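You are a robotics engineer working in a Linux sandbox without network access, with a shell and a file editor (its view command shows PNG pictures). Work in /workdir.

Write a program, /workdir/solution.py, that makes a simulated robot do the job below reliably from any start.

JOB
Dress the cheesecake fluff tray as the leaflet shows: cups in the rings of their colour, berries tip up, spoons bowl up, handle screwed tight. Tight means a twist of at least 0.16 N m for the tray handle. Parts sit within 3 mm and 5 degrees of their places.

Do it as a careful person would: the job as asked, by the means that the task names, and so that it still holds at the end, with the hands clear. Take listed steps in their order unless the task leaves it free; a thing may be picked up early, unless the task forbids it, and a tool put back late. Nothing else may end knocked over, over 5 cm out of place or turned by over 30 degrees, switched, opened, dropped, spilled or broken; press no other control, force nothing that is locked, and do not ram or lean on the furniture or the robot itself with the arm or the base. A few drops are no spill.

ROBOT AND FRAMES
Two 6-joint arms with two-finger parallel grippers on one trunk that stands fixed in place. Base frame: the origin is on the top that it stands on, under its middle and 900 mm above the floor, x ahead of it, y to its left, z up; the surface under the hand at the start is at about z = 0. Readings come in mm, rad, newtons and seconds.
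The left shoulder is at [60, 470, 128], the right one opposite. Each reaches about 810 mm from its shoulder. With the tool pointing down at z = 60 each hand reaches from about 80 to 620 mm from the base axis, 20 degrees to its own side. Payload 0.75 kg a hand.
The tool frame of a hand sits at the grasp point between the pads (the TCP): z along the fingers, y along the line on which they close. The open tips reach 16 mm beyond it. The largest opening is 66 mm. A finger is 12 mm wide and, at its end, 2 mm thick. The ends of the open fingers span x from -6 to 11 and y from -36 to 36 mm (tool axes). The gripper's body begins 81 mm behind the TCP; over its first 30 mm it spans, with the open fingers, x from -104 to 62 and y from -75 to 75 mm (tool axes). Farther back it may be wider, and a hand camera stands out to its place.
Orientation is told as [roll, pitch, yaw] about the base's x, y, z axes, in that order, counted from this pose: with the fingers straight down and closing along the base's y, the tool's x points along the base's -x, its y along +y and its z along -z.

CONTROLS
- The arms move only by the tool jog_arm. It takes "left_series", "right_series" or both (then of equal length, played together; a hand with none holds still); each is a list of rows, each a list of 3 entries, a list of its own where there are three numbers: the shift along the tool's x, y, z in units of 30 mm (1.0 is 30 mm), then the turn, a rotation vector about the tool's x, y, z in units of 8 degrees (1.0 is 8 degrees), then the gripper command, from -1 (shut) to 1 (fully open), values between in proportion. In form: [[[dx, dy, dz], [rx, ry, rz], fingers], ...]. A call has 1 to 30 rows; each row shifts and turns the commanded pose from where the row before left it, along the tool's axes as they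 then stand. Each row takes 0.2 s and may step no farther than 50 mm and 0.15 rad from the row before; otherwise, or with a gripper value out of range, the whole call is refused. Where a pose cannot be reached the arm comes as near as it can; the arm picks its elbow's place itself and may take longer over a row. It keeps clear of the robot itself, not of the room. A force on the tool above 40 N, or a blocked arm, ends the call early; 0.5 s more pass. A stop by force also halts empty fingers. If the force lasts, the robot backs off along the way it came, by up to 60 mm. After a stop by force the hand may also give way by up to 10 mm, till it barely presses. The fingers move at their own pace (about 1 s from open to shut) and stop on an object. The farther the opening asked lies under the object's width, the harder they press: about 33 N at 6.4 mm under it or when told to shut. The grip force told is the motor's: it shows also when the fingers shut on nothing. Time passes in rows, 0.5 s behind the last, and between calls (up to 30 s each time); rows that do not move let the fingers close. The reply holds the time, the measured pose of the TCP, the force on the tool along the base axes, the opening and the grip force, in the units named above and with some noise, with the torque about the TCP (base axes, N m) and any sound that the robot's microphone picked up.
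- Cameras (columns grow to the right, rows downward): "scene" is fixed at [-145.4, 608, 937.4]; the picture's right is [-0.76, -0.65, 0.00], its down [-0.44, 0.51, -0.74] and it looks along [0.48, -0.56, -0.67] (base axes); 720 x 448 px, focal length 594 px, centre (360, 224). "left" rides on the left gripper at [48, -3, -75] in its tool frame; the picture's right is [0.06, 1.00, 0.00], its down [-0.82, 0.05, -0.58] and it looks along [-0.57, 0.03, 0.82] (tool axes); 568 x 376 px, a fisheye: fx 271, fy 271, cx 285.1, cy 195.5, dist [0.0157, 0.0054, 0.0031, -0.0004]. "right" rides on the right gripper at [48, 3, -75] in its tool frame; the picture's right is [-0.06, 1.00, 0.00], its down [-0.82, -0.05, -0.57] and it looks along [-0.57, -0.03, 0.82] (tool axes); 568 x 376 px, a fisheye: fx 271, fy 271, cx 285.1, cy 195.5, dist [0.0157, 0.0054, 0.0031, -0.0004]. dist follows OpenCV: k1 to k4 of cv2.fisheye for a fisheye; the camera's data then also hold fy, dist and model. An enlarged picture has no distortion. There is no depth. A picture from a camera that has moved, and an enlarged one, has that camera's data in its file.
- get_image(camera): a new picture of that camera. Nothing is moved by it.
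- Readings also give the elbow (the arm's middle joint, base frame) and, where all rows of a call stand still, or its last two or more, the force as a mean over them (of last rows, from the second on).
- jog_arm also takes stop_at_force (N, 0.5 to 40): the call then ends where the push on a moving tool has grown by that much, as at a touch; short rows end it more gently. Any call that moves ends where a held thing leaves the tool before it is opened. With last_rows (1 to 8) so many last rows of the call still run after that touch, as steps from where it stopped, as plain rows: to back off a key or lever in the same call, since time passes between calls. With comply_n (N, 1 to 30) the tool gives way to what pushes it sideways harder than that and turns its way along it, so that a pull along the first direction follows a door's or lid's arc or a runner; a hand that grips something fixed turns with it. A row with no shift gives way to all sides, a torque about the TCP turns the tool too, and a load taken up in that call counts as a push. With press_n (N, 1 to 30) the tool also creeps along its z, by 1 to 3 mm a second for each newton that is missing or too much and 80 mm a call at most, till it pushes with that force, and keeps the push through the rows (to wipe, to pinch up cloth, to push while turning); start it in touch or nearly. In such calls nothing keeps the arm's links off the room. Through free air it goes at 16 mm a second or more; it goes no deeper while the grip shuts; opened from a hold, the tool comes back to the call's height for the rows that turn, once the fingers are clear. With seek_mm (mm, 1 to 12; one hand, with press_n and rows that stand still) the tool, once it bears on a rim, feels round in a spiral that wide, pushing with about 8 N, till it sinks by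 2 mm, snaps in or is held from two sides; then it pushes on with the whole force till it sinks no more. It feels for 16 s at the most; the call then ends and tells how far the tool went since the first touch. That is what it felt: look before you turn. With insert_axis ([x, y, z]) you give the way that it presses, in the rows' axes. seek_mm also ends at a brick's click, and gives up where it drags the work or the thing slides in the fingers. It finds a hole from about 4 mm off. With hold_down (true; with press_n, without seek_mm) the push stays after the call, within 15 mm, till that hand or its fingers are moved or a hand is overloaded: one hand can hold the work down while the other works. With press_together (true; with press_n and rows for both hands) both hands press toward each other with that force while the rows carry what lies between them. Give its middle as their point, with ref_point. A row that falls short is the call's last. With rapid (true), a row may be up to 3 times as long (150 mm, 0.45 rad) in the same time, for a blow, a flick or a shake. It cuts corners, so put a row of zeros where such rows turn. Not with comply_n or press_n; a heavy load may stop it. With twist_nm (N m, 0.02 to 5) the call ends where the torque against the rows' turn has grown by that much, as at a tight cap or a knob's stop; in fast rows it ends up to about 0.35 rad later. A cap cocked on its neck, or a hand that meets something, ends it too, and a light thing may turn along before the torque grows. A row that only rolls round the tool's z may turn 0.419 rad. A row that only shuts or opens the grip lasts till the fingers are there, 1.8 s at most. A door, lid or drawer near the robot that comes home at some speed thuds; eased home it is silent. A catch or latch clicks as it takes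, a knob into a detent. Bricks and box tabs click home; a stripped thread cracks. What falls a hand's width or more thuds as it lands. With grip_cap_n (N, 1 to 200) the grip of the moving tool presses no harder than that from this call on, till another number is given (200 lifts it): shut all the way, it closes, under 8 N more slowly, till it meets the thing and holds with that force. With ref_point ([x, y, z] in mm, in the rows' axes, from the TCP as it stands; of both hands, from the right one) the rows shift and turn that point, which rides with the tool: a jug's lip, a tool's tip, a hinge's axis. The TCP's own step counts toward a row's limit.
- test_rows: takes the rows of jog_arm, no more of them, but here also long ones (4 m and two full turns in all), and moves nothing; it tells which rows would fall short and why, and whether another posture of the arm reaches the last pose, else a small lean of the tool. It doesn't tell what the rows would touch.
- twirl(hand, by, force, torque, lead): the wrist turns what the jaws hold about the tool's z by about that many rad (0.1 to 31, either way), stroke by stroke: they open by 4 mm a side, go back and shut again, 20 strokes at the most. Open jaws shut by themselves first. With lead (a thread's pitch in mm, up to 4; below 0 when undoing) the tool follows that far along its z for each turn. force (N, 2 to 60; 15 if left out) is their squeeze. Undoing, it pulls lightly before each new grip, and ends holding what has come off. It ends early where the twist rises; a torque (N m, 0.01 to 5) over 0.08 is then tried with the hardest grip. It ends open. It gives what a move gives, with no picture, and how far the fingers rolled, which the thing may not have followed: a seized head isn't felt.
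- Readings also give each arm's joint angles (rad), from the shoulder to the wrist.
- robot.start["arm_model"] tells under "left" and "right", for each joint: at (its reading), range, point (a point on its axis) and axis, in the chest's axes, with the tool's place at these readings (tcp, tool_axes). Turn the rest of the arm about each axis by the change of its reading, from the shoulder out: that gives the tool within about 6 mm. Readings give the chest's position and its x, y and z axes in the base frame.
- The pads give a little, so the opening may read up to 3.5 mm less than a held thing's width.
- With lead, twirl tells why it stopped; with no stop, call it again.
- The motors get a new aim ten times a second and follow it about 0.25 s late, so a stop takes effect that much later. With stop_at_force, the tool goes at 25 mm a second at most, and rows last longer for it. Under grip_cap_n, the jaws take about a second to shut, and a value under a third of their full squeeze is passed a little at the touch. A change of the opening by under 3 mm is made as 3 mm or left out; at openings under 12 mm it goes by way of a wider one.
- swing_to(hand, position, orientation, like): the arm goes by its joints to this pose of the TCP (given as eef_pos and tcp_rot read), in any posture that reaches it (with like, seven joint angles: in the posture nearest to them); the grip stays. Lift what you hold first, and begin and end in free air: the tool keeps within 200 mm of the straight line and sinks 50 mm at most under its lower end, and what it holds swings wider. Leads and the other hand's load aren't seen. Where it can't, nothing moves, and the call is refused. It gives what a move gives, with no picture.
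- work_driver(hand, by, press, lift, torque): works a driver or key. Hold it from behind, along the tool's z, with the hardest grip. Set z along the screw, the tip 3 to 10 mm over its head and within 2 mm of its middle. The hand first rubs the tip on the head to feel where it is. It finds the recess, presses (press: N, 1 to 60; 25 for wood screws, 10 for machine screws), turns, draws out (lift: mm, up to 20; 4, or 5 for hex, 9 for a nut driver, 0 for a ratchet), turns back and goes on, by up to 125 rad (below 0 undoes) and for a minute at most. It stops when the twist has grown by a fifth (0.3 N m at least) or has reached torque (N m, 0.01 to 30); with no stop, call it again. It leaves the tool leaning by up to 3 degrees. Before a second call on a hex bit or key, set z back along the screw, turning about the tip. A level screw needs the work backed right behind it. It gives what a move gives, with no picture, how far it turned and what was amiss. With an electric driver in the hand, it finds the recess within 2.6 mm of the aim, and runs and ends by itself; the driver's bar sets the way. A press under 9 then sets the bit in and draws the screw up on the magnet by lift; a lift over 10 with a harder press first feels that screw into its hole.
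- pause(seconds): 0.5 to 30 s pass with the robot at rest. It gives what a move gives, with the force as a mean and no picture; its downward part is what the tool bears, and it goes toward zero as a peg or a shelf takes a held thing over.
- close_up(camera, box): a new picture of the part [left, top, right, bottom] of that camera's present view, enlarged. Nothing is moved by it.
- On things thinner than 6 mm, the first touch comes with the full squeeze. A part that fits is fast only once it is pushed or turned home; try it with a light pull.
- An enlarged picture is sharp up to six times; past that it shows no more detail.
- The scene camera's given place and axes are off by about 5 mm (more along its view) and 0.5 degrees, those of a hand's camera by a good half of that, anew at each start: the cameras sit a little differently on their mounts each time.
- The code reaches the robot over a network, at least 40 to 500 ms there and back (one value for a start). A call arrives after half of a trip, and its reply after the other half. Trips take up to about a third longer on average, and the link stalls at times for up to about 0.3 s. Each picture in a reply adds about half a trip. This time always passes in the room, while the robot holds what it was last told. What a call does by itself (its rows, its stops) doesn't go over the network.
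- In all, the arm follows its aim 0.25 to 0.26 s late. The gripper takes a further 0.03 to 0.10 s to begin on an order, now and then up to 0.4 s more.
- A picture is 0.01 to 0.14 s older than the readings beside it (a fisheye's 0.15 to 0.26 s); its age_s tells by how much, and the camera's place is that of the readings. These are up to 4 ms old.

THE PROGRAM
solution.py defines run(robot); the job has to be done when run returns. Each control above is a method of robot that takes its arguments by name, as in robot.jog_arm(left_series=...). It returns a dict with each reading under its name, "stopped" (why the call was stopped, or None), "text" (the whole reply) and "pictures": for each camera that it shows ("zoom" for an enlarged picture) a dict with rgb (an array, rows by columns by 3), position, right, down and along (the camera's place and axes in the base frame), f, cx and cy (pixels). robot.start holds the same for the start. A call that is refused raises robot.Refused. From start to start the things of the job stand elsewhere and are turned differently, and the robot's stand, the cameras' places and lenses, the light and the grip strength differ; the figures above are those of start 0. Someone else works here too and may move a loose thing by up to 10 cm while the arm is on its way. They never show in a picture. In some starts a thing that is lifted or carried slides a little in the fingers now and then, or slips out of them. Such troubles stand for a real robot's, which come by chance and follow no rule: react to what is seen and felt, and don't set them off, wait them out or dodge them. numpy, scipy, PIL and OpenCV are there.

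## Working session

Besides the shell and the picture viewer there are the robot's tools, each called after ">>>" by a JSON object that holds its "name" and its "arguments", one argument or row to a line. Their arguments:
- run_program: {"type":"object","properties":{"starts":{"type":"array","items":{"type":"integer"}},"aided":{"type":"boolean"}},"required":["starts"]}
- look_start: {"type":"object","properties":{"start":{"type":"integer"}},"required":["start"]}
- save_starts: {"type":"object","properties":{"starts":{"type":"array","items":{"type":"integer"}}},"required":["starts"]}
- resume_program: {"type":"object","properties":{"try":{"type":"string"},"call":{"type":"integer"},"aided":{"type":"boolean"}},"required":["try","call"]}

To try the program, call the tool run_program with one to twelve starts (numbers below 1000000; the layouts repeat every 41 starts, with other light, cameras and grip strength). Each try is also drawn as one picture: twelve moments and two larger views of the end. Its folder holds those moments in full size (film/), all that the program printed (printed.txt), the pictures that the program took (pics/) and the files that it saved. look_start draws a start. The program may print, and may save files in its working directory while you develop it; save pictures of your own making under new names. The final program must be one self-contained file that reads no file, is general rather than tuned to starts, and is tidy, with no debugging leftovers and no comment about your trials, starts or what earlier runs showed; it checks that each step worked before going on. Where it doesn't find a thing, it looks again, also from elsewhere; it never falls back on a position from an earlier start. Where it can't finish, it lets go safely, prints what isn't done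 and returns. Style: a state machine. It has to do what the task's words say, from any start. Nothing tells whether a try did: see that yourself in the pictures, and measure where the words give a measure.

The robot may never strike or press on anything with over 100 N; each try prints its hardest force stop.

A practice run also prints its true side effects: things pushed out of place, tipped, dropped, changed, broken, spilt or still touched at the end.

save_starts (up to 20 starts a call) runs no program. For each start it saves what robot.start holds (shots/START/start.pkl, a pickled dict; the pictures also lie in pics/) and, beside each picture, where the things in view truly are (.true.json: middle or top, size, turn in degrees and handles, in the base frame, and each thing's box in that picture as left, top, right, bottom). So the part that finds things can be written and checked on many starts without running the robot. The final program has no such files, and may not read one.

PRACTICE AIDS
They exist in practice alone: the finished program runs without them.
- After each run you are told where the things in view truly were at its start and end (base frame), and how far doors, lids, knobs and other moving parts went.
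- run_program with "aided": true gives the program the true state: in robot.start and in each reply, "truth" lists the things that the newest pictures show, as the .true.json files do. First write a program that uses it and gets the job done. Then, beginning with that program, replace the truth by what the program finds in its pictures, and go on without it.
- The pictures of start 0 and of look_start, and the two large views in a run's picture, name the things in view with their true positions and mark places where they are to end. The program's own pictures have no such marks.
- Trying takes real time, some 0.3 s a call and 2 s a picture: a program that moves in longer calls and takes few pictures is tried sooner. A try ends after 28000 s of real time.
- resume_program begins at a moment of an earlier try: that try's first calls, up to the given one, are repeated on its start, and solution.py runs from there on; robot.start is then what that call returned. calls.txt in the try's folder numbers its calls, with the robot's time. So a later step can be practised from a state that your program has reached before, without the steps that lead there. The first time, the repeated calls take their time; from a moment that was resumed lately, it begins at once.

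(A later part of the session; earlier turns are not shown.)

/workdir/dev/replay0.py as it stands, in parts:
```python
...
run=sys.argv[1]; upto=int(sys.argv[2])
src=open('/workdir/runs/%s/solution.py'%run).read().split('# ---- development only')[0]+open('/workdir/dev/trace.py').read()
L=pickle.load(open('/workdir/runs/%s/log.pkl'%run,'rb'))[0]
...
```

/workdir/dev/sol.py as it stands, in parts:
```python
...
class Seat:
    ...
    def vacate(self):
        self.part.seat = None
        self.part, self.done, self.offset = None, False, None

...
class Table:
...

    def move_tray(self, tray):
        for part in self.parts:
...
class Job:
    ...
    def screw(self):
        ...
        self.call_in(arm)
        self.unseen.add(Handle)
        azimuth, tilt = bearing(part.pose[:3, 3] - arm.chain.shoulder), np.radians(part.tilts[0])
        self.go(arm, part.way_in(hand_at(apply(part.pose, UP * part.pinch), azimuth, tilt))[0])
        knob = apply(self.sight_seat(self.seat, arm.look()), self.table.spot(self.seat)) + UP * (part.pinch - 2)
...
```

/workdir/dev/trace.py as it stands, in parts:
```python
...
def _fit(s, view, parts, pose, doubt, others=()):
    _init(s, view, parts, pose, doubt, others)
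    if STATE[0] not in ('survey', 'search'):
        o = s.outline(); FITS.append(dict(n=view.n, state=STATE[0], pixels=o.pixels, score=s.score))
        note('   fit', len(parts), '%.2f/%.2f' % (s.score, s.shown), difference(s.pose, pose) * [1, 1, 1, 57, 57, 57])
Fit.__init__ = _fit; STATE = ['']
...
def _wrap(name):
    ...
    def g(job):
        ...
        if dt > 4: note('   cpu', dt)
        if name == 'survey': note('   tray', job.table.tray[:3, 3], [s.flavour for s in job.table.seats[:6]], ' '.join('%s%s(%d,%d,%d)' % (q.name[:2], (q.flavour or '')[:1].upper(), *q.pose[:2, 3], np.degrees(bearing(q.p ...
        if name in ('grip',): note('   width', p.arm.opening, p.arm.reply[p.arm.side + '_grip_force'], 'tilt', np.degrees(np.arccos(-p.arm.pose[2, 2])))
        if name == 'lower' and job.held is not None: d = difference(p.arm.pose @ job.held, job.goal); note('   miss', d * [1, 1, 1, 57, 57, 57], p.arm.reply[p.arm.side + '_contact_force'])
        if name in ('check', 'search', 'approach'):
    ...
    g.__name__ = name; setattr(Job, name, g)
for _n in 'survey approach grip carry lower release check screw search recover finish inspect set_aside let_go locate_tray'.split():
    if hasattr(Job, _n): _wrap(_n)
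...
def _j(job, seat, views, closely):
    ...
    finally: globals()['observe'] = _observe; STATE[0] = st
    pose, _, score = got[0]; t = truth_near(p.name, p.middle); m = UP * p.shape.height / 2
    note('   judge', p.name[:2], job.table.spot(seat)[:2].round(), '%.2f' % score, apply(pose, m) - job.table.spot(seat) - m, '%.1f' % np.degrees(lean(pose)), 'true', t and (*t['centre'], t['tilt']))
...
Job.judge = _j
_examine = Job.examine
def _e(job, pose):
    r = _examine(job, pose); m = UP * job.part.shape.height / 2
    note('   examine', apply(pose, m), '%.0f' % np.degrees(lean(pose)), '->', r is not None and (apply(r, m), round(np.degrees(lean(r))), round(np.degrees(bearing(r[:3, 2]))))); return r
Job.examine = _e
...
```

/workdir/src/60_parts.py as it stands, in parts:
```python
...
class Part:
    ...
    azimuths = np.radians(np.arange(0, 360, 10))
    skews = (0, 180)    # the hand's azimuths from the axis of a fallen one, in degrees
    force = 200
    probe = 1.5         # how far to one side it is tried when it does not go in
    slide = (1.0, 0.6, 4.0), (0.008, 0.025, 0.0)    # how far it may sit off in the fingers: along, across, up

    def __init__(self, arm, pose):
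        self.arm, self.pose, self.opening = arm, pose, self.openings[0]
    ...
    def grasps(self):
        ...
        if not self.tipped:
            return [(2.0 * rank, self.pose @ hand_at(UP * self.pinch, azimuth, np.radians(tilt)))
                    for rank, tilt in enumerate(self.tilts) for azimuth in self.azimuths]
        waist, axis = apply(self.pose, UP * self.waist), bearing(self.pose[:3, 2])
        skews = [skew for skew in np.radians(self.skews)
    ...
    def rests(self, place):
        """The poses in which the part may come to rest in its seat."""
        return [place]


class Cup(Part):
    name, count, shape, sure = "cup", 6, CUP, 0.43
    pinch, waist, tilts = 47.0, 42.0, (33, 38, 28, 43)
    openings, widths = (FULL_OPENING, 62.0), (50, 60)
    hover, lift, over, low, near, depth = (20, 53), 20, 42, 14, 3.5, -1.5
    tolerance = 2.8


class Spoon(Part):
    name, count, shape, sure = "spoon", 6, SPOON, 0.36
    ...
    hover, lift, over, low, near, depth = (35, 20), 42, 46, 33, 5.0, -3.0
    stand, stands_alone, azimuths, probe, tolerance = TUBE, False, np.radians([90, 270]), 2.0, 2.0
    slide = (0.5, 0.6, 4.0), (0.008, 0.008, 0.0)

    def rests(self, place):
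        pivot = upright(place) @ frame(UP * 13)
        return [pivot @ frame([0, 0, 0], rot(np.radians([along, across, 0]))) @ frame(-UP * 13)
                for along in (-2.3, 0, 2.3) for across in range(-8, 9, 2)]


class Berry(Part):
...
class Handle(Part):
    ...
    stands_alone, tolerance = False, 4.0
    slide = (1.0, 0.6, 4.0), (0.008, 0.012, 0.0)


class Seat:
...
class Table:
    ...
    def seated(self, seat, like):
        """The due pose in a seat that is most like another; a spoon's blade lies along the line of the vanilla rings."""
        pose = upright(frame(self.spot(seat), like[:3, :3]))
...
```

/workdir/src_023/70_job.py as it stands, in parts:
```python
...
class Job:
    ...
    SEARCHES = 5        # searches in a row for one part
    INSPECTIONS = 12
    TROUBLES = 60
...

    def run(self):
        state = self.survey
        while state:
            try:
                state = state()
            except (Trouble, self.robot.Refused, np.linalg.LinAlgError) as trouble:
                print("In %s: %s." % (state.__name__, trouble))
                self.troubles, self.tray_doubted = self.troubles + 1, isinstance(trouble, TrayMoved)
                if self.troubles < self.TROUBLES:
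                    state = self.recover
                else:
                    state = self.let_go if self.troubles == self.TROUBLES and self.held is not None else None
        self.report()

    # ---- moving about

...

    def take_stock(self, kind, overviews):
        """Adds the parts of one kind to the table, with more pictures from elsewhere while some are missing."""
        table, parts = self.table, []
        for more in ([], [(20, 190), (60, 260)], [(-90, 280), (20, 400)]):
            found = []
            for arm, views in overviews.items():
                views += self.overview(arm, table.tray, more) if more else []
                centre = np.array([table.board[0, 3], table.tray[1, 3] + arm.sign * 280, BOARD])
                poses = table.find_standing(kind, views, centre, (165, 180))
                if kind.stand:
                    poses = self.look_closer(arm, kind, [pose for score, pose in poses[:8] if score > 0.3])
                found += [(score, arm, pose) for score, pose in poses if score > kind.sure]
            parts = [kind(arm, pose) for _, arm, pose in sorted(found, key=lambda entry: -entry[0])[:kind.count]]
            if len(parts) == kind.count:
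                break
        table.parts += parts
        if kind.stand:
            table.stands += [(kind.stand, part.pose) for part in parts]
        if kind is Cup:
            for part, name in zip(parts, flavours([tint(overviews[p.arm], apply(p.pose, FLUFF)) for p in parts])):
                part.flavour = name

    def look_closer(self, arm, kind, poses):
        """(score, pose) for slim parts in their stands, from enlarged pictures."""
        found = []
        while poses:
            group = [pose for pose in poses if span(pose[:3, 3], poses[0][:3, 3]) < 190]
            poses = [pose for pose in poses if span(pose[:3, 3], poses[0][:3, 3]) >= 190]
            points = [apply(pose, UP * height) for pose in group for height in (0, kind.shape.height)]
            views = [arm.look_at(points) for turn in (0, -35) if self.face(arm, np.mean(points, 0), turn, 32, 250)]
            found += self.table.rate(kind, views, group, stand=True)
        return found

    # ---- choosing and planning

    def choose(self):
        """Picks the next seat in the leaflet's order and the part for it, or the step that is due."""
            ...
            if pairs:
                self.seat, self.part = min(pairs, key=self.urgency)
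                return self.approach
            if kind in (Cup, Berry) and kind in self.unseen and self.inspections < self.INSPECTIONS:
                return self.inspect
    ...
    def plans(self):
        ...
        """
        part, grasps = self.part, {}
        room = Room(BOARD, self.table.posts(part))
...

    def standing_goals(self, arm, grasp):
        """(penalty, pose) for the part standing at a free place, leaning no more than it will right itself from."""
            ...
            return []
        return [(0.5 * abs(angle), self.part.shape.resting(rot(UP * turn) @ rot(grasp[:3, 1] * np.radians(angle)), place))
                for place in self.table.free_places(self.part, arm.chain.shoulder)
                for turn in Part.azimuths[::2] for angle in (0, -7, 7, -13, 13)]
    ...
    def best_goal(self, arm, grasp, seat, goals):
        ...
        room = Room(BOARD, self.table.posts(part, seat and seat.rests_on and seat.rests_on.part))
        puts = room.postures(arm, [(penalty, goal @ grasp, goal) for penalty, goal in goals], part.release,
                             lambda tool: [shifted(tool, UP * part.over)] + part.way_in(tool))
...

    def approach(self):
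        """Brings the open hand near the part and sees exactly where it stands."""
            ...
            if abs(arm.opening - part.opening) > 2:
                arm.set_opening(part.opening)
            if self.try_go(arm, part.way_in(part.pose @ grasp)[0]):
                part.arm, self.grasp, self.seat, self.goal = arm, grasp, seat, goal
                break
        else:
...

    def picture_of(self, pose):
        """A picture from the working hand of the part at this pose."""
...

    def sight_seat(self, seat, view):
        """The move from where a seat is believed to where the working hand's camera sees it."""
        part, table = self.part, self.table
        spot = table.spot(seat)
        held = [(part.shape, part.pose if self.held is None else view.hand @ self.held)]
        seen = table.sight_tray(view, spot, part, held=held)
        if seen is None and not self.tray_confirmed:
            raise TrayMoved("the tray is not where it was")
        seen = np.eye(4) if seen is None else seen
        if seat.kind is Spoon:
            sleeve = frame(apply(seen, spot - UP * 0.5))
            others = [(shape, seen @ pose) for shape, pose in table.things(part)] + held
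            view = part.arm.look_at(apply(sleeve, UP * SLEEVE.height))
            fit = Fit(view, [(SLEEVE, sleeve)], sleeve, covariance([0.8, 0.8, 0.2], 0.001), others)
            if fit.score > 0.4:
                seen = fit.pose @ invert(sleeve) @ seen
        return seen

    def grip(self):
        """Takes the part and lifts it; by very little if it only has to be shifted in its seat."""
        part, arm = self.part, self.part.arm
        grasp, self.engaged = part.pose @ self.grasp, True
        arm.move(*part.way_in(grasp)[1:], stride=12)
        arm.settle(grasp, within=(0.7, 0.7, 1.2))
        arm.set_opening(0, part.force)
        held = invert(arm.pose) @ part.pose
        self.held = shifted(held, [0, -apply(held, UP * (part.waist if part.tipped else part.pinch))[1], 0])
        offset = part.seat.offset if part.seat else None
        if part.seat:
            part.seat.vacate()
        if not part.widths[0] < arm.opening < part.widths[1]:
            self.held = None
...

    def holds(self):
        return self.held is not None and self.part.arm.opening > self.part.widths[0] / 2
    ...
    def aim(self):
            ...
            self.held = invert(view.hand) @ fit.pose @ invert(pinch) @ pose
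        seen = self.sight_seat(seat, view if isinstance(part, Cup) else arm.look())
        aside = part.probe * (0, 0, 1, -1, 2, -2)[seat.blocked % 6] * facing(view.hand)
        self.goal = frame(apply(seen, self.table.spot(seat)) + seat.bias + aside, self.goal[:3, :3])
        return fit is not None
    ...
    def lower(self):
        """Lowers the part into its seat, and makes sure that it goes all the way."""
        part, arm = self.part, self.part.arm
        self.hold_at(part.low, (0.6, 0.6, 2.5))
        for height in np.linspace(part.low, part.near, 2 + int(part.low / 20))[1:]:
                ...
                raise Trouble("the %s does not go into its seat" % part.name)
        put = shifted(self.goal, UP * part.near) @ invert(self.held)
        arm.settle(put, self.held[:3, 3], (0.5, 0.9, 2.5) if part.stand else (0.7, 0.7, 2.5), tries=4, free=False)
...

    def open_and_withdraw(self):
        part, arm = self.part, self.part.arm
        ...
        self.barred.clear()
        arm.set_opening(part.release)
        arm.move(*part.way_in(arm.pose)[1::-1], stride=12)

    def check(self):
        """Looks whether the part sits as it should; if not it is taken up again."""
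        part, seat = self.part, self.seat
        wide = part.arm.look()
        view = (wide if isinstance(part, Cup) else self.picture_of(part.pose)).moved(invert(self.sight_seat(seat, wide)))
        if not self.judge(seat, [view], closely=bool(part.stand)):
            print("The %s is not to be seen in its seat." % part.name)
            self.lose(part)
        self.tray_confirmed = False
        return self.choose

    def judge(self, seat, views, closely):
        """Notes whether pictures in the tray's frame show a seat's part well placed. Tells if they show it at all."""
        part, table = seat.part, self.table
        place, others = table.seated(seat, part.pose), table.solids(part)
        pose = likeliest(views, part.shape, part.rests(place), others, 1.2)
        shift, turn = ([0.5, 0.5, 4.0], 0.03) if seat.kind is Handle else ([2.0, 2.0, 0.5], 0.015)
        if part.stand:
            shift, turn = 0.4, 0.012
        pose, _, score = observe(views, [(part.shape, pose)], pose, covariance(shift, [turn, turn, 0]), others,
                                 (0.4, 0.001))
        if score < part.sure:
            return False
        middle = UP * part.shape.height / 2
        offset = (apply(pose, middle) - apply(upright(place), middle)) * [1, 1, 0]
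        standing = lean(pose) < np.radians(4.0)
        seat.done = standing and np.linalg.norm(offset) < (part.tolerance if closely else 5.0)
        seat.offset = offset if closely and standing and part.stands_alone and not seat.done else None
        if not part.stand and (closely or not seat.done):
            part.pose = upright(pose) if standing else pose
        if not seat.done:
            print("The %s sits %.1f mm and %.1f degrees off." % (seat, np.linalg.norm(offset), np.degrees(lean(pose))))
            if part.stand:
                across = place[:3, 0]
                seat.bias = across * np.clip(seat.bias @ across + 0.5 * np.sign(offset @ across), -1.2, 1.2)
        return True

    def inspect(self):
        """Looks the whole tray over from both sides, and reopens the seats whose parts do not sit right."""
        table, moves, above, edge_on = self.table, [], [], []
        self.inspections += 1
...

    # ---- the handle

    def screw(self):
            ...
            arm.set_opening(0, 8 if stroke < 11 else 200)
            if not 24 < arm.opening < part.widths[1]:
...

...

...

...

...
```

```bash
cd /workdir && cat > /tmp/e.py <<'E'
from ed import *
J='src/70_job.py'
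cut(J,'    def run(self):','    # ---- moving about','''    def run(self):
        state = self.survey
        while state:
            try:
                state = state()
            except (Trouble, self.robot.Refused, np.linalg.LinAlgError) as trouble:
                print("In %s: %s." % (state.__name__, trouble))
                self.troubles, self.tray_doubted = self.troubles + 1, isinstance(trouble, TrayMoved)
                state = None if state == self.finish else self.recover if self.troubles < self.TROUBLES else self.finish
        self.report()

''')
cut(J,'    def take_stock(self, kind, overviews):','    # ---- choosing and planning','''    def take_stock(self, kind, overviews):
        """Adds the parts of one kind to the table, with more pictures from elsewhere while some are missing."""
        table = self.table
        for more in ([], [(20, 190), (60, 260)], [(-90, 280), (20, 400)]):
            found = []
            for arm, views in overviews.items():
                views += self.overview(arm, table.tray, more) if more else []
                centre = np.array([table.board[0, 3], table.tray[1, 3] + arm.sign * 280, BOARD])
                seen = [(score, pose, views) for score, pose in table.find_standing(kind, views, centre, (165, 180))]
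                if kind.stand:
                    seen = self.look_closer(arm, kind, [pose for score, pose, _ in seen[:8] if score > 0.3])
                found += [(score, kind(arm, pose), shown) for score, pose, shown in seen if score > kind.sure]
            found = [entry[1:] for entry in sorted(found, key=lambda entry: -entry[0])[:kind.count]]
            if len(found) == kind.count:
                break
        table.parts += [part for part, _ in found]
        for part, views in found if kind.stand else []:
            table.stands.append((kind.stand, part.pose))
            part.pose = table.leaning(part, views)
        if kind is Cup:
            tints = [tint(views, apply(part.pose, FLUFF)) for part, views in found]
            for (part, _), flavour in zip(found, flavours(tints)):
                part.flavour = flavour

    def look_closer(self, arm, kind, poses):
        """(score, pose, pictures) for slim parts in their stands, from enlarged pictures."""
        found = []
        while poses:
            group = [pose for pose in poses if span(pose[:3, 3], poses[0][:3, 3]) < 190]
            poses = [pose for pose in poses if span(pose[:3, 3], poses[0][:3, 3]) >= 190]
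            points = [apply(pose, UP * height) for pose in group for height in (0, kind.shape.height)]
            views = [arm.look_at(points) for turn in (0, -35) if self.face(arm, np.mean(points, 0), turn, 32, 250)]
            found += [(score, pose, views) for score, pose in self.table.rate(kind, views, group, stand=True)]
        return found

''')
sub(J,'''                self.seat, self.part = min(pairs, key=self.urgency)
                return self.approach
''','''                self.seat, self.part = min(pairs, key=self.urgency)
                return self.approach if self.part.seat or self.table.on_tray(self.part.middle) else self.glance
''')
cut(J,'        part, grasps = self.part, {}','    def standing_goals','''        part, table = self.part, self.table
        room = Room(BOARD, table.posts(part))
        if self.seat.offset is not None:
            put, grasp = self.seat.put
            if room.along(part.way_in(table.tray @ put @ grasp), hand_spheres(part.opening)) > 0:
                part.pose = table.tray @ put
                yield part.arm, grasp, self.seat, shifted(part.pose, -self.seat.offset)
            self.seat.offset = None
        ways = [(self.seat, self.seated_goals)]
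        if part.tipped:
            ways = [(None, self.standing_goals) if part.stands_alone else ways[0], (None, self.lying_goals)]
        for part.opening in part.openings:
            grasps = {}
            for arm in self.by_distance(part.middle):
                takes = room.postures(arm, part.grasps(), part.opening, part.way_in)
                grasps[arm] = [invert(part.pose) @ tool for _, tool in islice(takes, 120 if part.tipped else 40)]
            for (seat, goals), arm in product(ways, grasps):
                for grasp in grasps[arm]:
                    goal = self.best_goal(arm, grasp, seat, goals(arm, grasp))
                    if goal is not None:
                        yield arm, grasp, seat, goal

    def seated_goals(self, arm, grasp):
        """(penalty, pose) for the part in its seat."""
        part = self.part
        poses = [spun(part.pose, turn) for turn in ((0, np.pi) if part.shape.flat else part.azimuths)]
        return [(0.0, self.table.seated(self.seat, pose)) for pose in poses]

''')
sub(J,'for penalty, goal in goals], part.release,','for penalty, goal in goals], part.opening,')
cut(J,'    def approach(self):','    def picture_of','''    def glance(self):
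        """Looks down on the part on the way to it, to see that it and the things round it are where they were."""
        point = self.part.middle
        views = self.watch(self.by_distance(point)[0], point, [(0, 16, 280)])
        return self.approach if self.roll_call(views) else self.choose

    def roll_call(self, views, *without):
        """Notes which loose parts the pictures ought to show and do not. Tells whether all were there."""
        table, missing = self.table, []
        for part in table.parts:
            near = [view for view in views if np.linalg.norm(view.eye - part.middle) < 360]
            if near and not (part.lost or part.seat or part.stand or part in without):
                pivot, doubt = frame(part.middle), covariance([3, 3, 1], 0.01)
                seen, score, shown = observe(near, [(part.shape, part.pose)], pivot, doubt, table.solids(part))
                if shown > 0.7 and score < 0.7 * part.sure:
                    missing.append(part)
                elif score > part.sure and span(seen[:3, 3], part.middle) > 4:
                    part.pose = shifted(part.pose, (seen[:3, 3] - part.middle) * [1, 1, 0])
        for part in missing:
            self.lose(part)
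        return not missing

    def approach(self):
        """Brings the open hand near the part and sees exactly where it stands."""
        part, table, due = self.part, self.table, self.seat
        for arm, grasp, seat, goal in islice(self.plans(), 6):
            self.call_in(arm)
            if abs(arm.opening - part.opening) > 2:
                arm.set_opening(part.opening)
            if self.try_go(arm, part.way_in(part.pose @ grasp)[0]):
                part.arm, self.grasp, self.seat, self.goal = arm, grasp, seat, goal
                break
        else:
            self.barred |= {(seat, part) for seat in table.seats if part.tipped or seat is due}
            return self.choose
        part.attempts += 1
        if due.offset is not None:
            return self.grip
        view = self.picture_of(part.pose)
        if not self.sight_part(view):
            self.lose(part)
        if not self.roll_call([view], part) or part.lost:
            return self.choose
        way = part.way_in(part.pose @ self.grasp)
        return self.grip if Room(BOARD, table.posts(part)).along(way, hand_spheres(part.opening)) > -1 else self.choose

    def sight_part(self, view):
        """Corrects the part's pose by a picture from the hand that hovers over it. Tells whether that shows it."""
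        part, table, pose = self.part, self.table, self.part.pose
        others, doubt = table.solids(part), covariance([2.5, 2.5, 1.3], [0.01, 0.01, 0])
        if part.seat:
            seen = self.sight_seat(part.seat, part.arm.look())
            pose, doubt = seen @ pose, covariance([2.0, 2.0, 0.5], [0.01, 0.01, 0])
            if part.stand:
                part.pose = pose
                return True
        elif part.tipped:
            doubt = covariance(2.0, 0.07)
        stands = [stand for stand in table.stands if span(stand[1][:3, 3], pose[:3, 3]) < 6 and not part.tipped]
        if stands:
            others = [solid for solid in others if span(solid[1][:3, 3], pose[:3, 3]) > 6]
        pivot = frame(apply(pose, UP * part.waist * part.tipped))
        fit = Fit(view, [(part.shape, pose)] + stands, pivot, doubt, others)
        if fit.score > part.sure:
            pose = fit.pose @ invert(pivot) @ pose
            part.pose = frame(pose[:3, 3], part.pose[:3, :3]) if lean(pose) < np.radians(4) else pose
        return fit.score > part.sure

''')
sub(J,'''    def sight_seat(self, seat, view):
        """The move from where a seat is believed to where the working hand's camera sees it."""
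''','''    def sight_seat(self, seat, view, insist=False):
        """The move from where a seat is believed to where the working hand's camera sees it."""
''')
sub(J,'if seen is None and not self.tray_confirmed:','if seen is None and insist:')
sub(J,'''        seen = self.sight_seat(seat, view if isinstance(part, Cup) else arm.look())
        aside = part.probe * (0, 0, 1, -1, 2, -2)[seat.blocked % 6] * facing(view.hand)
''','''        seen = self.sight_seat(seat, view if isinstance(part, Cup) else arm.look(), not self.tray_confirmed)
        aside = part.probe * (0, 1, -1, 2, -2)[seat.blocked % 5] * facing(view.hand)
''')
cut(J,'        self.held = shifted(held, [0, -apply(held, UP','    def holds(self):','''        self.held = shifted(held, [0, -apply(held @ self.grasp, PINCH)[1], 0])
        slight = part.seat and part.seat.offset is not None
        if part.seat:
            part.seat.vacate()
        if not part.widths[0] < arm.opening < part.widths[1]:
            self.held = None
            self.lose(part)
            raise Trouble("the fingers did not close on the %s" % part.name)
        if slight:
            return self.touch_down
        arm.move(arm.aimed(shifted(grasp, UP * part.lift)), stride=10)
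        return self.carry

''')
cut(J,'''        put = shifted(self.goal, UP * part.near) @ invert(self.held)''','    def open_and_withdraw','''        return self.touch_down

    def touch_down(self):
        """Trues the part up just over its place and sets it down; a berry again if the hand drifts on the way."""
        part, arm, foot = self.part, self.part.arm, self.held[:3, 3]
        put = shifted(self.goal, UP * part.near) @ invert(self.held)
        for _ in range(3 if isinstance(part, Berry) else 1):
            arm.settle(put, foot, (0.5, 0.9, 2.5) if part.stand else (0.7, 0.7, 1.8), tries=4, free=False)
            for step in range(4 if part.stand else 1):
                if self.sink_to(part.depth - 3 * step) > 1.6:
                    break
            if span(apply(arm.pose, foot), self.goal[:3, 3]) < 0.9:
                break
        if part.stand:
            arm.move(shifted(arm.pose, -UP * 0.3), free=False)
        return self.release

    def release(self):
        part, seat = self.part, self.seat
        self.check_hold()
        part.pose = self.table.seated(seat, self.goal)
        seat.take(part)
        seat.put = invert(self.table.tray) @ part.arm.pose @ self.held, invert(self.held)
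        self.unseen.add(type(part))
        self.open_and_withdraw()
        return self.check

''')
sub(J,'''        """Lowers the part into its seat, and makes sure that it goes all the way."""
        part, arm = self.part, self.part.arm
''','''        """Lowers the part into its seat, and makes sure that it goes in."""
        part = self.part
''')
sub(J,'''        arm.set_opening(part.release)
        arm.move(*part.way_in(arm.pose)[1::-1], stride=12)''','''        arm.set_opening(part.opening)
        arm.move(*part.way_in(arm.pose)[1::-1], stride=12)''')
cut(J,'    def check(self):','    # ---- the handle','''    def check(self):
        """Looks whether the part sits as it should; if not it is taken up again."""
        part, seat = self.part, self.seat
        wide = part.arm.look()
        view = wide if isinstance(part, Cup) else self.picture_of(part.pose)
        if self.judge(seat, [view.moved(invert(self.sight_seat(seat, wide)))], bool(part.stand))[0] < part.sure:
            self.lose(part)
        self.tray_confirmed = False
        return self.choose

    def judge(self, seat, views, closely):
        """Notes whether pictures in the tray's frame show a seat's part well placed.

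        Gives the score of its fit and how much of it the pictures should show.
        """
        part, table = seat.part, self.table
        place, others = table.seated(seat, part.pose), table.solids(part)
        pose = likeliest(views, part.shape, part.rests(place), others, 1.2)
        pose, score, shown = observe(views, [(part.shape, pose)], pose, covariance(*part.play), others, (0.4, 0.001))
        if score > part.sure:
            offset, standing = part.offset(pose, upright(place)), lean(pose) < np.radians(4.2)
            seat.done = standing and np.linalg.norm(offset) < (part.tolerance if closely else 7.0)
            seat.offset = offset if closely and standing and part.stands_alone and not seat.done else None
            if not part.stand and (closely or not seat.done):
                part.pose = upright(pose) if standing else pose
            if not seat.done:
                print("The %s is %.1f mm and %.0f degrees off." % (seat, np.linalg.norm(offset), np.degrees(lean(pose))))
            if part.stand and not seat.done:
                seat.bias = np.clip(seat.bias + 0.5 * unit(offset), -1.2, 1.2)
        return score, shown

    def inspect(self):
        """Looks the whole tray over from both sides, and reopens the seats whose parts do not sit right."""
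        table, moves, views = self.table, [], {Cup: [], Spoon: [], Handle: []}
        self.inspections += 1
        centre = table.tray[:3, 3]
        spoons = [seat.part for seat in table.seats if seat.part and seat.kind is Spoon]
        for arm in sorted(self.arms, key=lambda arm: span(arm.pose[:3, 3], centre)):
            point = centre + UP * 60 + 30 * unit((arm.chain.shoulder - centre) * [1, 1, 0])
            stations = [(40, 5, 180), (-20, 5, 180)]
            if spoons:
                askew = wrap(2 * (bearing(spoons[0].pose[:3, 1]) - bearing(point - arm.chain.shoulder))) / 2
                stations.append((arm.sign * np.degrees(askew), 45, 230))
            for station in stations:
                view = arm.look() if self.face(arm, point, *station) else None
                seen = table.sight_tray(view, centre, cups=False) if view else None
                if seen is not None:
                    moves.append(difference(seen @ table.tray, table.tray))
                    views[Cup if station[1] < 45 else Handle].append(view.moved(invert(seen)))
                    views[Spoon] += [arm.look_at(SPOON.corners(spoon.pose), 25).moved(invert(seen))
                                     for spoon in spoons if station[1] == 45]
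        if len(views[Cup]) < 2:
            raise TrayMoved("the tray is not where it was")
        views[Berry], views[Handle] = views[Cup], views[Handle] + views[Cup]
        for seat in table.seats:
            if seat.part:
                score, shown = self.judge(seat, views[seat.kind], closely=True)
                if shown > 0.6 and score < 0.75 * seat.kind.sure:
                    self.lose(seat.part)
        creep = np.median(moves, 0) * [1, 1, 0, 0, 0, 1]
        if np.linalg.norm(creep[:3]) + TRAY_RADIUS * abs(creep[5]) > 2.5:
            table.move_tray(nudge(table.tray, creep))
        self.unseen.clear()
        return self.choose

''')
sub(J,'''            if not 24 < arm.opening < part.widths[1]:''','''            if not 24 < arm.opening < part.widths[1]:''')
sub(J,'''            arm.set_opening(part.release)
        self.open_and_withdraw()
        return self.choose
''','''            arm.set_opening(part.opening)
        self.open_and_withdraw()
        return self.choose
''')
cut(J,'    def lose(self, part):','    def locate_tray','''    def lose(self, part):
        print("The %s is not where it should be." % part.name)
        if part.seat:
            part.seat.vacate()
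        part.lost = True

    def search(self):
        """Looks for a part that is not where it was: round that place first, then along the whole board."""
        part, table = self.part, self.table
        regions = [(part.middle, 150)] + sorted([(table.tray[:3, 3] + [0, aside, 0], 190) for aside in (0, -260, 260)],
                                                key=lambda region: span(region[0], part.middle))
        centre, reach = regions[part.searches % len(regions)]
        centre, part.searches = np.r_[centre[:2], DECK], part.searches + 1
        arms = self.by_distance(centre)[:1 + (span(centre, table.tray[:3, 3]) < 200)]
        views = [view for arm in arms
                 for view in self.watch(arm, centre, [(45, 18, 260), (0, 5, 260), (-45, 18, 260)])]
        self.roll_call(views)
        for score, pose in table.find_anywhere(part, views, centre, reach)[:3] if views else []:
            if score > 0.7 * part.sure and self.examine(pose):
                self.barred.clear()
                break
        return self.choose

    def examine(self, pose):
        """Takes a closer look for the lost part, or another of its kind, about this pose. Tells if it is there."""
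        part, table = self.part, self.table
        middle, views = apply(pose, UP * part.shape.height / 2), []
        for arm in self.by_distance(middle)[:1 + table.on_tray(middle)]:
            views += [arm.look_at(part.shape.corners(pose), 25)
                      for station in ((50, 30, 190), (0, 5, 190), (-45, 30, 190)) if self.face(arm, middle, *station)]
        found = table.rate(type(part), views, [pose], tipped=True)
        if found and isinstance(part, Berry):
            found = table.rate(Berry, views, [table.turn_berry(views, apply(found[0][1], UP * part.waist))], True)
        if not found or found[0][0] < part.sure:
            return False
        pose = table.at_rest(part.shape, found[0][1])
        if isinstance(part, Cup):
            hue = tint(views, apply(pose, FLUFF * [0.5, 0.5, 0.8]))
            part = min((cup for cup in table.parts if cup.lost and isinstance(cup, Cup)),
                       key=lambda cup: np.linalg.norm(hue - FLAVOURS[cup.flavour]))
        part.pose, part.lost, part.searches = pose, False, 0
        return True

''')
cut(J,'    def let_go(self):','    def report','''    def let_go(self):
        """Lowers the part straight down till it rests on something, and leaves it to be looked at anew."""
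        part, arm = self.part, self.part.arm
        self.goal = arm.pose @ self.held
        drop = part.shape.corners(self.goal)[:, 2].min() - BOARD
        with suppress(Trouble):
            for height in np.r_[np.arange(-5, -drop, -5), -drop - 1.5]:
                if not self.holds() or self.sink_to(height) > 3.2:
                    break
        part.pose, part.lost = arm.pose @ self.held, True
        self.open_and_withdraw()
        return self.choose

    def recover(self):
        """Backs away from whatever went wrong, and tries again."""
        if self.table is None or not self.table.parts:
            return self.survey if self.surveys < self.SURVEYS else self.finish
        part, arm = self.part, self.part.arm
        if self.holds():
            part.attempts += 1
            if part.attempts > self.ATTEMPTS + 3:
                return self.let_go
            arm.move(shifted(arm.pose, UP * 15), stride=10, free=False)
            if self.seat and part.attempts > self.ATTEMPTS:
                return self.set_aside
            return self.locate_tray if self.tray_doubted else self.carry
        at_tray = self.engaged and span(arm.pose[:3, 3], self.table.tray[:3, 3]) < TRAY_RADIUS + part.shape.height
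        if self.held is not None:
            now = arm.pose @ self.held
            back = (part.pose[:3, 3] - now[:3, 3]) * [1, 1, 0]
            part.pose, part.lost = shifted(now, unit(back) * min(60, np.linalg.norm(back))), True
        if self.engaged:
            self.open_and_withdraw()
        if self.tray_doubted:
            return self.locate_tray
        return self.inspect if at_tray and self.inspections < self.INSPECTIONS else self.choose

    def finish(self):
        """Lets go of anything still held and takes the hands clear."""
        with suppress(Trouble):
            if self.held is not None:
                self.let_go()
            elif self.engaged:
                self.open_and_withdraw()
        for arm in self.arms:
            with suppress(Trouble):
                self.park(arm)

''')
sub(J,'INSPECTIONS = 12','INSPECTIONS = 16')
P='src/60_parts.py'
sub(P,'''    slide = (1.0, 0.6, 4.0), (0.008, 0.025, 0.0)    # how far it may sit off in the fingers: along, across, up
''','''    slide = (1.0, 0.6, 4.0), (0.008, 0.025, 0.0)    # how far it may sit off in the fingers: along, across, up
    play = (2.0, 2.0, 0.5), (0.015, 0.015, 0.0)     # and in its seat
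''')
sub(P,'''        """The poses in which the part may come to rest in its seat."""
        return [place]
''','''        """The poses in which the part may come to rest in its seat."""
        return [place]

    def offset(self, pose, place):
        """How far, in plan, the part's middle at a pose is from where it should be."""
        return (apply(pose, UP * self.shape.height / 2) - place[:3, 3]) * [1, 1, 0]
''')
sub(P,'''    slide = (0.5, 0.6, 4.0), (0.008, 0.008, 0.0)

''','''    slide = (0.5, 0.6, 4.0), (0.008, 0.008, 0.0)
    play = 0.4, (0.012, 0.012, 0.0)

    def offset(self, pose, place):
        """The sleeve leaves a spoon room to be off only across its blade."""
        return place[:3, 0] * (super().offset(pose, place) @ place[:3, 0])

''')
sub(P,'''    slide = (1.0, 0.6, 4.0), (0.008, 0.012, 0.0)
''','''    slide = (1.0, 0.6, 4.0), (0.008, 0.012, 0.0)
    play = (0.5, 0.5, 4.0), (0.03, 0.03, 0.0)
''')
sub(P,'''    tolerance = 2.8


class Spoon''','''    tolerance = 3.2


class Spoon''')
E
bash dev/py.sh /tmp/e.py; bash dev/py.sh dev/lint.py
```

```text
undefined set()
unused [] []
attrs? set()
long [1438, 1837, 2093]
```

```bash
cd /workdir && cat > /tmp/e.py <<'E'
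from ed import *
J='src/70_job.py'
sub(J,'''        part.pose, part.lost, part.searches = pose, False, 0
        return True
''','''        part.pose, part.lost, part.searches = pose, False, 0
        for seat in table.seats:
            if table.is_open(seat, part) and not part.tipped and np.linalg.norm(pose[:3, 3] - table.spot(seat)) < 8:
                seat.take(part)
                seat.done, part.pose = True, table.seated(seat, pose)
                self.unseen.add(seat.kind)
        return True
''')
sub(J,'''            seat.offset = offset if closely and standing and part.stands_alone and not seat.done else None
''','''            seat.offset = offset if closely and standing and part.stands_alone and seat.put and not seat.done else None
''')
sub(J,'''        creep = np.median(moves, 0)''','''        self.tight = self.tight and table.screwed_down()
        creep = np.median(moves, 0)''')
sub(J,'''        self.unseen.add(Handle)
''','''        self.unseen.add(Handle)
        arm.set_opening(part.opening)
''')
sub(J,'''                print("The %s is %.1f mm and %.0f degrees off." % (seat, np.linalg.norm(offset), np.degrees(lean(pose))))
''','''                print("The %s sits %.1f mm off." % (seat, np.linalg.norm(offset)))
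''')
P='src/60_parts.py'
sub(P,'self.part, self.done, self.offset = None, False, None','self.part, self.done, self.offset, self.put = None, False, None, None')
sub(P,'''    def move_tray(self, tray):''','''    def screwed_down(self):
        seat = self.seats[-1]
        return seat.done and seat.part.pose[2, 3] < DECK + (self.THREAD + self.BOSS) / 2

    def move_tray(self, tray):''')
T='dev/trace.py'
sub(T,"pose, _, score = got[0]","pose, score, _ = got[0]")
sub(T,"r is not None and (apply(r, m), round(np.degrees(lean(r))), round(np.degrees(bearing(r[:3, 2]))))); return r","r and (job.part.lost, job.part.middle, round(np.degrees(lean(job.part.pose))), round(np.degrees(bearing(job.part.pose[:3, 2]))))); return r")
sub(T,"'survey approach grip carry lower release check","'survey glance approach grip carry lower touch_down release check")
sub(T,"if name == 'lower' and job.held","if name == 'touch_down' and job.held")
sub(T,"' '.join('%s%s(%d,%d,%d)' % (q.name[:2], (q.flavour or '')[:1].upper(), *q.pose[:2, 3], np.degrees(bearing(q.pose[:3, 0]))) for q in job.table.parts))","' '.join('%s%s(%d,%d%s)' % (q.name[:2], (q.flavour or '')[:1].upper(), *q.pose[:2, 3], ',%d/%.1f' % (np.degrees(bearing(q.pose[:3, 0])), np.degrees(q.pose[1, 2])) if q.stand else '') for q in job.table.parts))")
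sub(T,"    if STATE[0] not in ('survey', 'search'):\n        o = s.outline(); FITS.append(dict(n=view.n, state=STATE[0], pixels=o.pixels, score=s.score))\n        note(","    if STATE[0] not in ('survey', 'search'):\n        o = s.outline(); FITS.append(dict(n=view.n, state=STATE[0], pixels=o.pixels, score=s.score))\n        if STATE[0] != 'roll': note(")
sub(T,"_examine = Job.examine","""_roll = Job.roll_call
def _r(job, views, *a):
    st = STATE[0]; STATE[0] = 'roll'; _observe = observe; got = []
    def ob(*a, **k): got.append((a[1][0][1][:3, 3], _observe(*a, **k))); return got[-1][1]
    globals()['observe'] = ob
    try: r = _roll(job, views, *a)
    finally: globals()['observe'] = _observe; STATE[0] = st
    note('   roll', ' '.join('%.2f/%.1f' % g[1:] for p, g in got if g[2] > 0.5)); return r
Job.roll_call = _r
_examine = Job.examine""")
sub('dev/nt.sh','\\|^[0-9]* lower','\\|^[0-9]* lower\\|^[0-9]* touch_down')
E
bash dev/py.sh /tmp/e.py; bash dev/py.sh dev/lint.py; awk 'length>120{print FILENAME": "FNR}' src/*; cat > dev/dry.py <<'E'
"""kinematic dry run of the state machine from a snapshot: beliefs are the truth"""
from snap import *
import sol,builtins
LOGS=[]
def _move(arm,*poses,stride=25.0,free=True):
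    path=arm.trace(poses,stride)
    if path is None: raise Trouble('cannot reach')
    arm.angles=path[-1]; arm.rows=getattr(arm,'rows',0)+len(path)
def _open(arm,opening,force=200):
    arm.opening=opening if opening else np.mean(JOB[0].part.widths)+(3 if isinstance(JOB[0].part,Handle) else 0)
Arm.move=_move; Arm.set_opening=_open; Arm.look=lambda a:None; Arm.look_at=lambda a,*k:None; Arm.twist=lambda a:1.0
Job.sight_part=lambda j,v:True; Job.roll_call=lambda j,*a:True; Job.sight_seat=lambda j,*a:np.eye(4)
def _aim(j): j.goal=frame(j.table.spot(j.seat),j.goal[:3,:3]); return True
def _check(j): j.seat.done=True; return j.choose
def _inspect(j): j.unseen.clear(); return j.choose
def _search(j):
    p=j.part; p.lost=False; p.pose=upright(p.pose) if lean(p.pose)<.3 else p.pose; j.barred.clear(); return j.choose
def _screw(j): j.tight=True; return j.choose
Job.aim=_aim; Job.check=_check; Job.inspect=_inspect; Job.search=_search; Job.screw=_screw
JOB=[None]
def upgrade(j):
    for p in j.table.parts: p.opening=p.openings[0]
    for s in j.table.seats:
        s.put=getattr(s,'put',None)
        if s.kind is Berry: s.place[2]=Table.DISH-Table.WELL
    return j
def dry(j,stop=lambda j:False,limit=400):
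    JOB[0]=j; state=j.choose; out=[]; t=time.process_time(); tag=''
    for _ in range(limit):
        name=state.__name__; t0=time.process_time()
        if name=='choose' and stop(j): break
        try: state=state()
        except Trouble as e: out.append('!%s:%s'%(name,e)); j.troubles+=1; state=j.recover
        p=j.part
        if name=='approach' and state.__name__!='grip': out.append('barred(%s %.0fs)'%(p.name,time.process_time()-t0))
        if name=='approach': dt=time.process_time()-t0
        if name=='grip': tag='%s%s t%d o%d j%.2f'%(p.name[:2],p.arm.side[0].upper(),np.degrees(np.arccos(-(p.pose@j.grasp)[2,2])),p.opening,p.arm.angles[4])+(' %.0fs'%dt if dt>3 else '')
        if name=='touch_down': out.append(tag+' s%.2f'%p.arm.chain.strain(p.arm.pose))
        if name=='let_go': out.append(tag+(' laid' if p.tipped else ' stood'))
        if not state: break
    return out,time.process_time()-t
if __name__=='__main__':
    for name in sys.argv[1:]:
        r=Run(name); j=upgrade(r.job(r.states('approach')[0],'approach'))
        out,t=dry(j); print(name,'%.0fs'%t,sum(s.done for s in j.table.seats),' | '.join(out))
E
bash dev/py.sh dev/dry.py 023_start8 023_start7
```

```text
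undefined set()
unused [] []
attrs? set()
long [1438, 1841]
src/60_parts.py: 201
src/70_job.py: 266
023_start8 28s 19 cuL t33 o65 j0.65 s0.89 | cuL t33 o65 j0.64 s0.90 | cuL t33 o65 j0.78 s0.79 | cuL t33 o65 j0.65 s0.79 | cuL t33 o65 j0.61 s0.68 | cuL t33 o65 j0.62 s0.68 | spR t47 o30 j1.46 s0.90 | spR t47 o30 j1.40 s0.85 | spR t47 o30 j1.30 s0.80 | spR t47 o30 j1.22 s0.70 | spR t47 o30 j1.13 s0.64 | spR t47 o30 j1.08 s0.58 | beR t23 o40 j1.33 s0.95 | beR t24 o40 j0.77 s0.94 | beR t24 o40 j0.70 s0.84 | beR t23 o40 j0.70 s0.84 | beR t24 o40 j0.70 s0.77 | beR t23 o40 j0.70 s0.76 | haR t25 o44 j1.29 s0.87
023_start7 28s 19 cuL t33 o65 j0.66 s0.82 | cuL t33 o65 j0.69 s0.82 | cuL t33 o65 j0.85 s0.73 | cuL t33 o65 j0.61 s0.72 | cuL t33 o65 j0.61 s0.61 | cuL t33 o65 j0.61 s0.61 | spR t52 o30 j1.42 s0.94 | spR t47 o30 j1.30 s0.88 | spR t47 o30 j1.23 s0.91 | spR t47 o30 j1.11 s0.72 | spR t47 o30 j1.01 s0.75 | spR t47 o30 j1.00 s0.64 | beR t38 o40 j1.32 s0.93 | beR t38 o40 j1.17 s0.95 | beR t24 o40 j0.71 s0.92 | beR t24 o40 j0.71 s0.91 | beR t24 o40 j0.72 s0.82 | beR t24 o40 j0.74 s0.84 | haR t25 o44 j1.23 s0.94
```

```bash
cd /workdir && cat > dev/mc.py <<'E'
from dry import *
import copy as cp
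def fresh(name,upto):
    """job with the first `upto` seats filled"""
    r=Run(name); j=upgrade(r.job(r.states('approach')[0],'approach'))
    for s in j.table.seats[:upto]:
        p=max([p for p in j.table.parts if j.table.is_open(s,p)],key=lambda p:p.pose[0,3]); p.pose=j.table.seated(s,p.pose); s.take(p); s.done=True
    JOB[0]=j
    for a in j.arms: j.park(a)
    return j
def clone(j):
    memo={id(j.robot):j.robot}; 
    for k,v in vars(sol).items():
        if isinstance(v,Shape): memo[id(v)]=v
    for a in j.arms: memo[id(a.lens)]=a.lens
    return cp.deepcopy(j,memo)
def strewn(j,kind,rng,where):
    t=j.table; p=[p for p in t.parts if type(p) is kind and not p.seat][0]; p.lost=True
    while True:
        c=where(rng,t); ang=np.radians({Berry:108,Cup:87,Handle:88,Spoon:90}[kind])
        pose=p.shape.resting(on_side(rng.uniform(0,7),ang),c); pts=p.shape.corners(pose)
        if any(s.holds(apply(invert(q),pts)).any() or (s.glass and s.glass.holds(apply(invert(q),pts)).any()) for s,q in t.solids() if s not in(PLATE,RING) or c[2]<DECK): continue
        if c[2]<DECK-1 and (np.linalg.norm(pts[:,:2]-t.tray[:2,3],axis=1)<TRAY_RADIUS).any(): continue
        p.pose,p.lost=pose,False; return p
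deck=lambda lo,hi:lambda rng,t:t.tray[:3,3]*[1,1,0]+heading(rng.uniform(0,7))*np.sqrt(rng.uniform(lo**2,hi**2))+UP*DECK
board=lambda y0,y1:lambda rng,t:np.array([rng.uniform(195,465),t.tray[1,3]+rng.uniform(y0,y1),BOARD])
if __name__=='__main__':
    mode=sys.argv[1]; N=int(sys.argv[2]) if len(sys.argv)>2 else 0; rng=np.random.default_rng(1)
    for name in ('023_start8','023_start7'):
        if mode=='reseat':
            base=fresh(name,19); base.tight=True
            for k in range(6,12):
                j=clone(base); s=j.table.seats[k]; s.done=False; out,t=dry(j); print(name[-1],s.place[:2].round(),'%.0fs'%t,out)
            continue
        kind,upto,where={'inner':(Berry,15,deck(20,72)),'outer':(Berry,15,deck(85,116)),'berry':(Berry,12,board(-370,150)),'cup':(Cup,3,board(-100,370)),
           'cupdeck':(Cup,2,deck(0,110)),'handle':(Handle,18,board(-370,0)),'spoon':(Spoon,8,board(-370,100))}[mode]
        base=fresh(name,upto)
        for i in range(N):
            j=clone(base); p=strewn(j,kind,rng,where); c=p.middle-j.table.tray[:3,3]; az=np.degrees(bearing(p.pose[:3,2]))
            for q in j.table.parts:
                if q is not p and not q.seat: q.attempts=99
            out,t=dry(j,lambda j:p.seat is not None); print(name[-1],'OK ' if p.seat else 'BAD',c[:2].round(),'r%d az%d'%(np.hypot(*c[:2]),az),'%.0fs'%t,' | '.join(out)[:150],flush=True)
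E
(bash dev/py.sh dev/mc.py reseat > /tmp/a.txt 2>&1 &  sleep 1; PYTHONPATH=dev python3 dev/mc.py inner 8 > /tmp/b.txt 2>&1; wait); cat /tmp/a.txt /tmp/b.txt | cut -c1-200
```

```text
8 [90. 52.] 1s ['spL t50 o30 j0.96 s0.70']
8 [  0. 104.] 1s ['spL t50 o30 j0.78 s0.57']
8 [-90.  52.] 1s ['spR t28 o30 j1.01 s0.74']
8 [-90. -52.] 0s ['spR t45 o30 j0.82 s0.58']
8 [  -0. -104.] 0s ['spR t45 o30 j0.99 s0.70']
8 [ 90. -52.] 1s ['spR t28 o30 j1.38 s0.93']
7 [90. 52.] 1s ['spL t50 o30 j1.02 s0.65']
7 [  0. 104.] 1s ['spL t50 o30 j0.86 s0.52']
7 [-90.  52.] 0s ['spR t28 o30 j1.08 s0.81']
7 [-90. -52.] 0s ['spR t45 o30 j0.78 s0.64']
7 [  -0. -104.] 0s ['spR t45 o30 j0.96 s0.75']
7 [ 90. -52.] 0s ['barred(spoon 0s)']
Traceback (most recent call last):
  File "/workdir/dev/mc.py", line 1, in <module>
    from dry import *
  File "/workdir/dev/dry.py", line 2, in <module>
    from snap import *
  File "/workdir/dev/snap.py", line 1, in <module>
    import sys,pickle,io,os,time,numpy as np,cv2
ModuleNotFoundError: No module named 'cv2'
```

```bash
cd /workdir && cat > dev/p.sh <<'E'
#!/bin/bash
cd /workdir; OMP_NUM_THREADS=1 OPENBLAS_NUM_THREADS=1 PYTHONPATH=/workdir/dev:$PYTHONPATH exec python3 "$@"
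E
cat > /tmp/e.py <<'E'
from ed import *
P='src/60_parts.py'
sub(P,'''            return [(2.0 * rank, self.pose @ hand_at(UP * self.pinch, azimuth, np.radians(tilt)))
                    for rank, tilt in enumerate(self.tilts) for azimuth in self.azimuths]
''','''            return [(2.0 * rank + rise, self.pose @ hand_at(UP * (self.pinch + rise), azimuth, np.radians(tilt)))
                    for rank, tilt in enumerate(self.tilts) for azimuth in self.azimuths for rise in self.rises]
''')
sub(P,'''    skews = (0, 180) ''','''    rises = (0,)        # how much higher it may be taken for want of room
    skews = (0, 180) ''')
sub(P,'''    stand, stands_alone, azimuths, probe, tolerance = TUBE, False, np.radians([90, 270]), 2.0, 2.0
''','''    stand, stands_alone, azimuths, rises = TUBE, False, np.radians([90, 270]), (0, 7)
    probe, tolerance = 2.0, 2.0
''')
sub(P,'''        """The due pose in a seat that is most like another; a spoon's blade lies along the line of the vanilla rings."""''','''        """The due pose in a seat that is most like another; a spoon's blade lies along the vanilla rings' line."""''')
sub('src/70_job.py','''        return [(0.5 * abs(angle), self.part.shape.resting(rot(UP * turn) @ rot(grasp[:3, 1] * np.radians(angle)), place))
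''','''        shape = self.part.shape
        return [(0.5 * abs(angle), shape.resting(rot(UP * turn) @ rot(grasp[:3, 1] * np.radians(angle)), place))
''')
E
bash dev/py.sh /tmp/e.py; bash dev/py.sh dev/lint.py | tail -1; (bash dev/p.sh dev/mc.py reseat > /tmp/a.txt 2>&1 ; bash dev/p.sh dev/mc.py outer 6 >> /tmp/a.txt 2>&1 ) &  bash dev/p.sh dev/mc.py inner 8 > /tmp/b.txt 2>&1; wait; cat /tmp/a.txt /tmp/b.txt | cut -c1-170
```

```text
long []
8 [90. 52.] 1s ['spL t50 o30 j0.96 s0.70']
8 [  0. 104.] 1s ['spL t50 o30 j0.78 s0.57']
8 [-90.  52.] 1s ['spR t28 o30 j1.01 s0.74']
8 [-90. -52.] 1s ['spR t45 o30 j0.82 s0.58']
8 [  -0. -104.] 1s ['spR t45 o30 j0.99 s0.70']
8 [ 90. -52.] 1s ['spR t28 o30 j1.38 s0.93']
7 [90. 52.] 1s ['spL t50 o30 j1.02 s0.65']
7 [  0. 104.] 1s ['spL t50 o30 j0.86 s0.52']
7 [-90.  52.] 1s ['spL t33 o30 j0.92 s0.67']
7 [-90. -52.] 1s ['spR t45 o30 j0.78 s0.64']
7 [  -0. -104.] 1s ['spR t45 o30 j0.96 s0.75']
7 [ 90. -52.] 1s ['spL t33 o30 j1.25 s0.87']
8 BAD [107.  21.] r109 az-144 0s barred(berry 0s)
8 BAD [109. -28.] r112 az-170 0s barred(berry 0s)
8 OK  [  36. -106.] r111 az113 14s beR t60 o34 j0.96 laid | beR t0 o40 j1.21 6s laid | beR t36 o40 j1.27 4s stood | beR t23 o40 j0.70 s0.84
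8 OK  [ 19. 114.] r115 az-55 9s beL t28 o40 j1.01 laid | beL t54 o40 j0.90 4s stood | beL t31 o40 j0.54 s0.93
8 BAD [-79. -80.] r112 az79 6s beR t60 o40 j0.62 laid | barred(berry 0s)
8 OK  [-85. -76.] r113 az0 7s beR t28 o40 j0.78 laid | beR t54 o40 j0.88 4s stood | beR t24 o40 j0.70 s0.84
7 BAD [  33. -110.] r115 az-54 0s barred(berry 0s)
7 BAD [-75.  87.] r114 az27 0s barred(berry 0s)
7 BAD [111. -25.] r113 az-106 0s barred(berry 0s)
7 BAD [110. -28.] r113 az15 0s barred(berry 0s)
7 BAD [ -32. -106.] r111 az14 0s barred(berry 0s)
7 OK  [  30. -108.] r112 az109 11s beR t59 o40 j1.16 laid | beR t0 o40 j1.25 4s laid | beR t36 o40 j1.29 4s stood | beR t23 o40 j0.71 s0.91
8 BAD [-32.  -1.] r32 az161 0s barred(berry 0s)
8 BAD [-12.  32.] r34 az29 0s barred(berry 0s)
/workdir/dev/dry.py:37: RuntimeWarning: invalid value encountered in arccos
  if name=='grip': tag='%s%s t%d o%d j%.2f'%(p.name[:2],p.arm.side[0].upper(),np.degrees(np.arccos(-(p.pose@j.grasp)[2,2])),p.opening,p.arm.angles[4])+(' %.0fs'%dt if dt>
Traceback (most recent call last):
  File "/workdir/dev/mc.py", line 42, in <module>
    out,t=dry(j,lambda j:p.seat is not None); print(name[-1],'OK ' if p.seat else 'BAD',c[:2].round(),'r%d az%d'%(np.hypot(*c[:2]),az),'%.0fs'%t,' | '.join(out)[:150],flu
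          ~~~^^^^^^^^^^^^^^^^^^^^^^^^^^^^^^^
  File "/workdir/dev/dry.py", line 37, in dry
    if name=='grip': tag='%s%s t%d o%d j%.2f'%(p.name[:2],p.arm.side[0].upper(),np.degrees(np.arccos(-(p.pose@j.grasp)[2,2])),p.opening,p.arm.angles[4])+(' %.0fs'%dt if d
                         ~~~~~~~~~~~~~~~~~~~~^~~~~~~~~~~~~~~~~~~~~~~~~~~~~~~~~~~~~~~~~~~~~~~~~~~~~~~~~~~~~~~~~~~~~~~~~~~~~~~~~~~~~~~~~~~~~~~~~~~~~~~~~~~
ValueError: cannot convert float NaN to integer
```

```bash
cd /workdir && cat > /tmp/s.py <<'E'
from snap import *
r=Run('023_start7'); ns=[n for n in range(1,60) if r.log[n]['name']=='get_image']; print(ns); j=r.job(r.states('approach')[0],'approach'); t=j.table
print(t.board[:3,3],t.board_size,np.degrees(bearing(t.board[:3,0])))
ims=[]
for n in [ns[k] for k in (5,7,15,17,20,23)]:
    v=r.view(n); arm=[a for a in j.arms if a.side==v.side][0]; arm.posed(v); im=canvas(v,1.0); a,b=t.board_size
    P=np.vstack([np.linspace(p,q,60) for p,q in (([a,b,0],[a,-b,0]),([a,-b,0],[-a,-b,0]),([-a,-b,0],[-a,b,0]),([-a,b,0],[a,b,0]))]); dots(im,v.project(apply(t.board,P)),1.0,(0,255,0),.8); ims.append(im)
montage(ims,3,w=560,labels=['']*6)
E
bash dev/py.sh /tmp/s.py
```

```text
[3, 5, 7, 9, 11, 13, 15, 17, 19, 21, 23, 26, 28, 30, 32, 34, 36, 38, 40, 42, 44, 46, 48, 50, 52, 59]
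[346.1  40.3  64. ] [164.  391.1] 1.301952600479126
```

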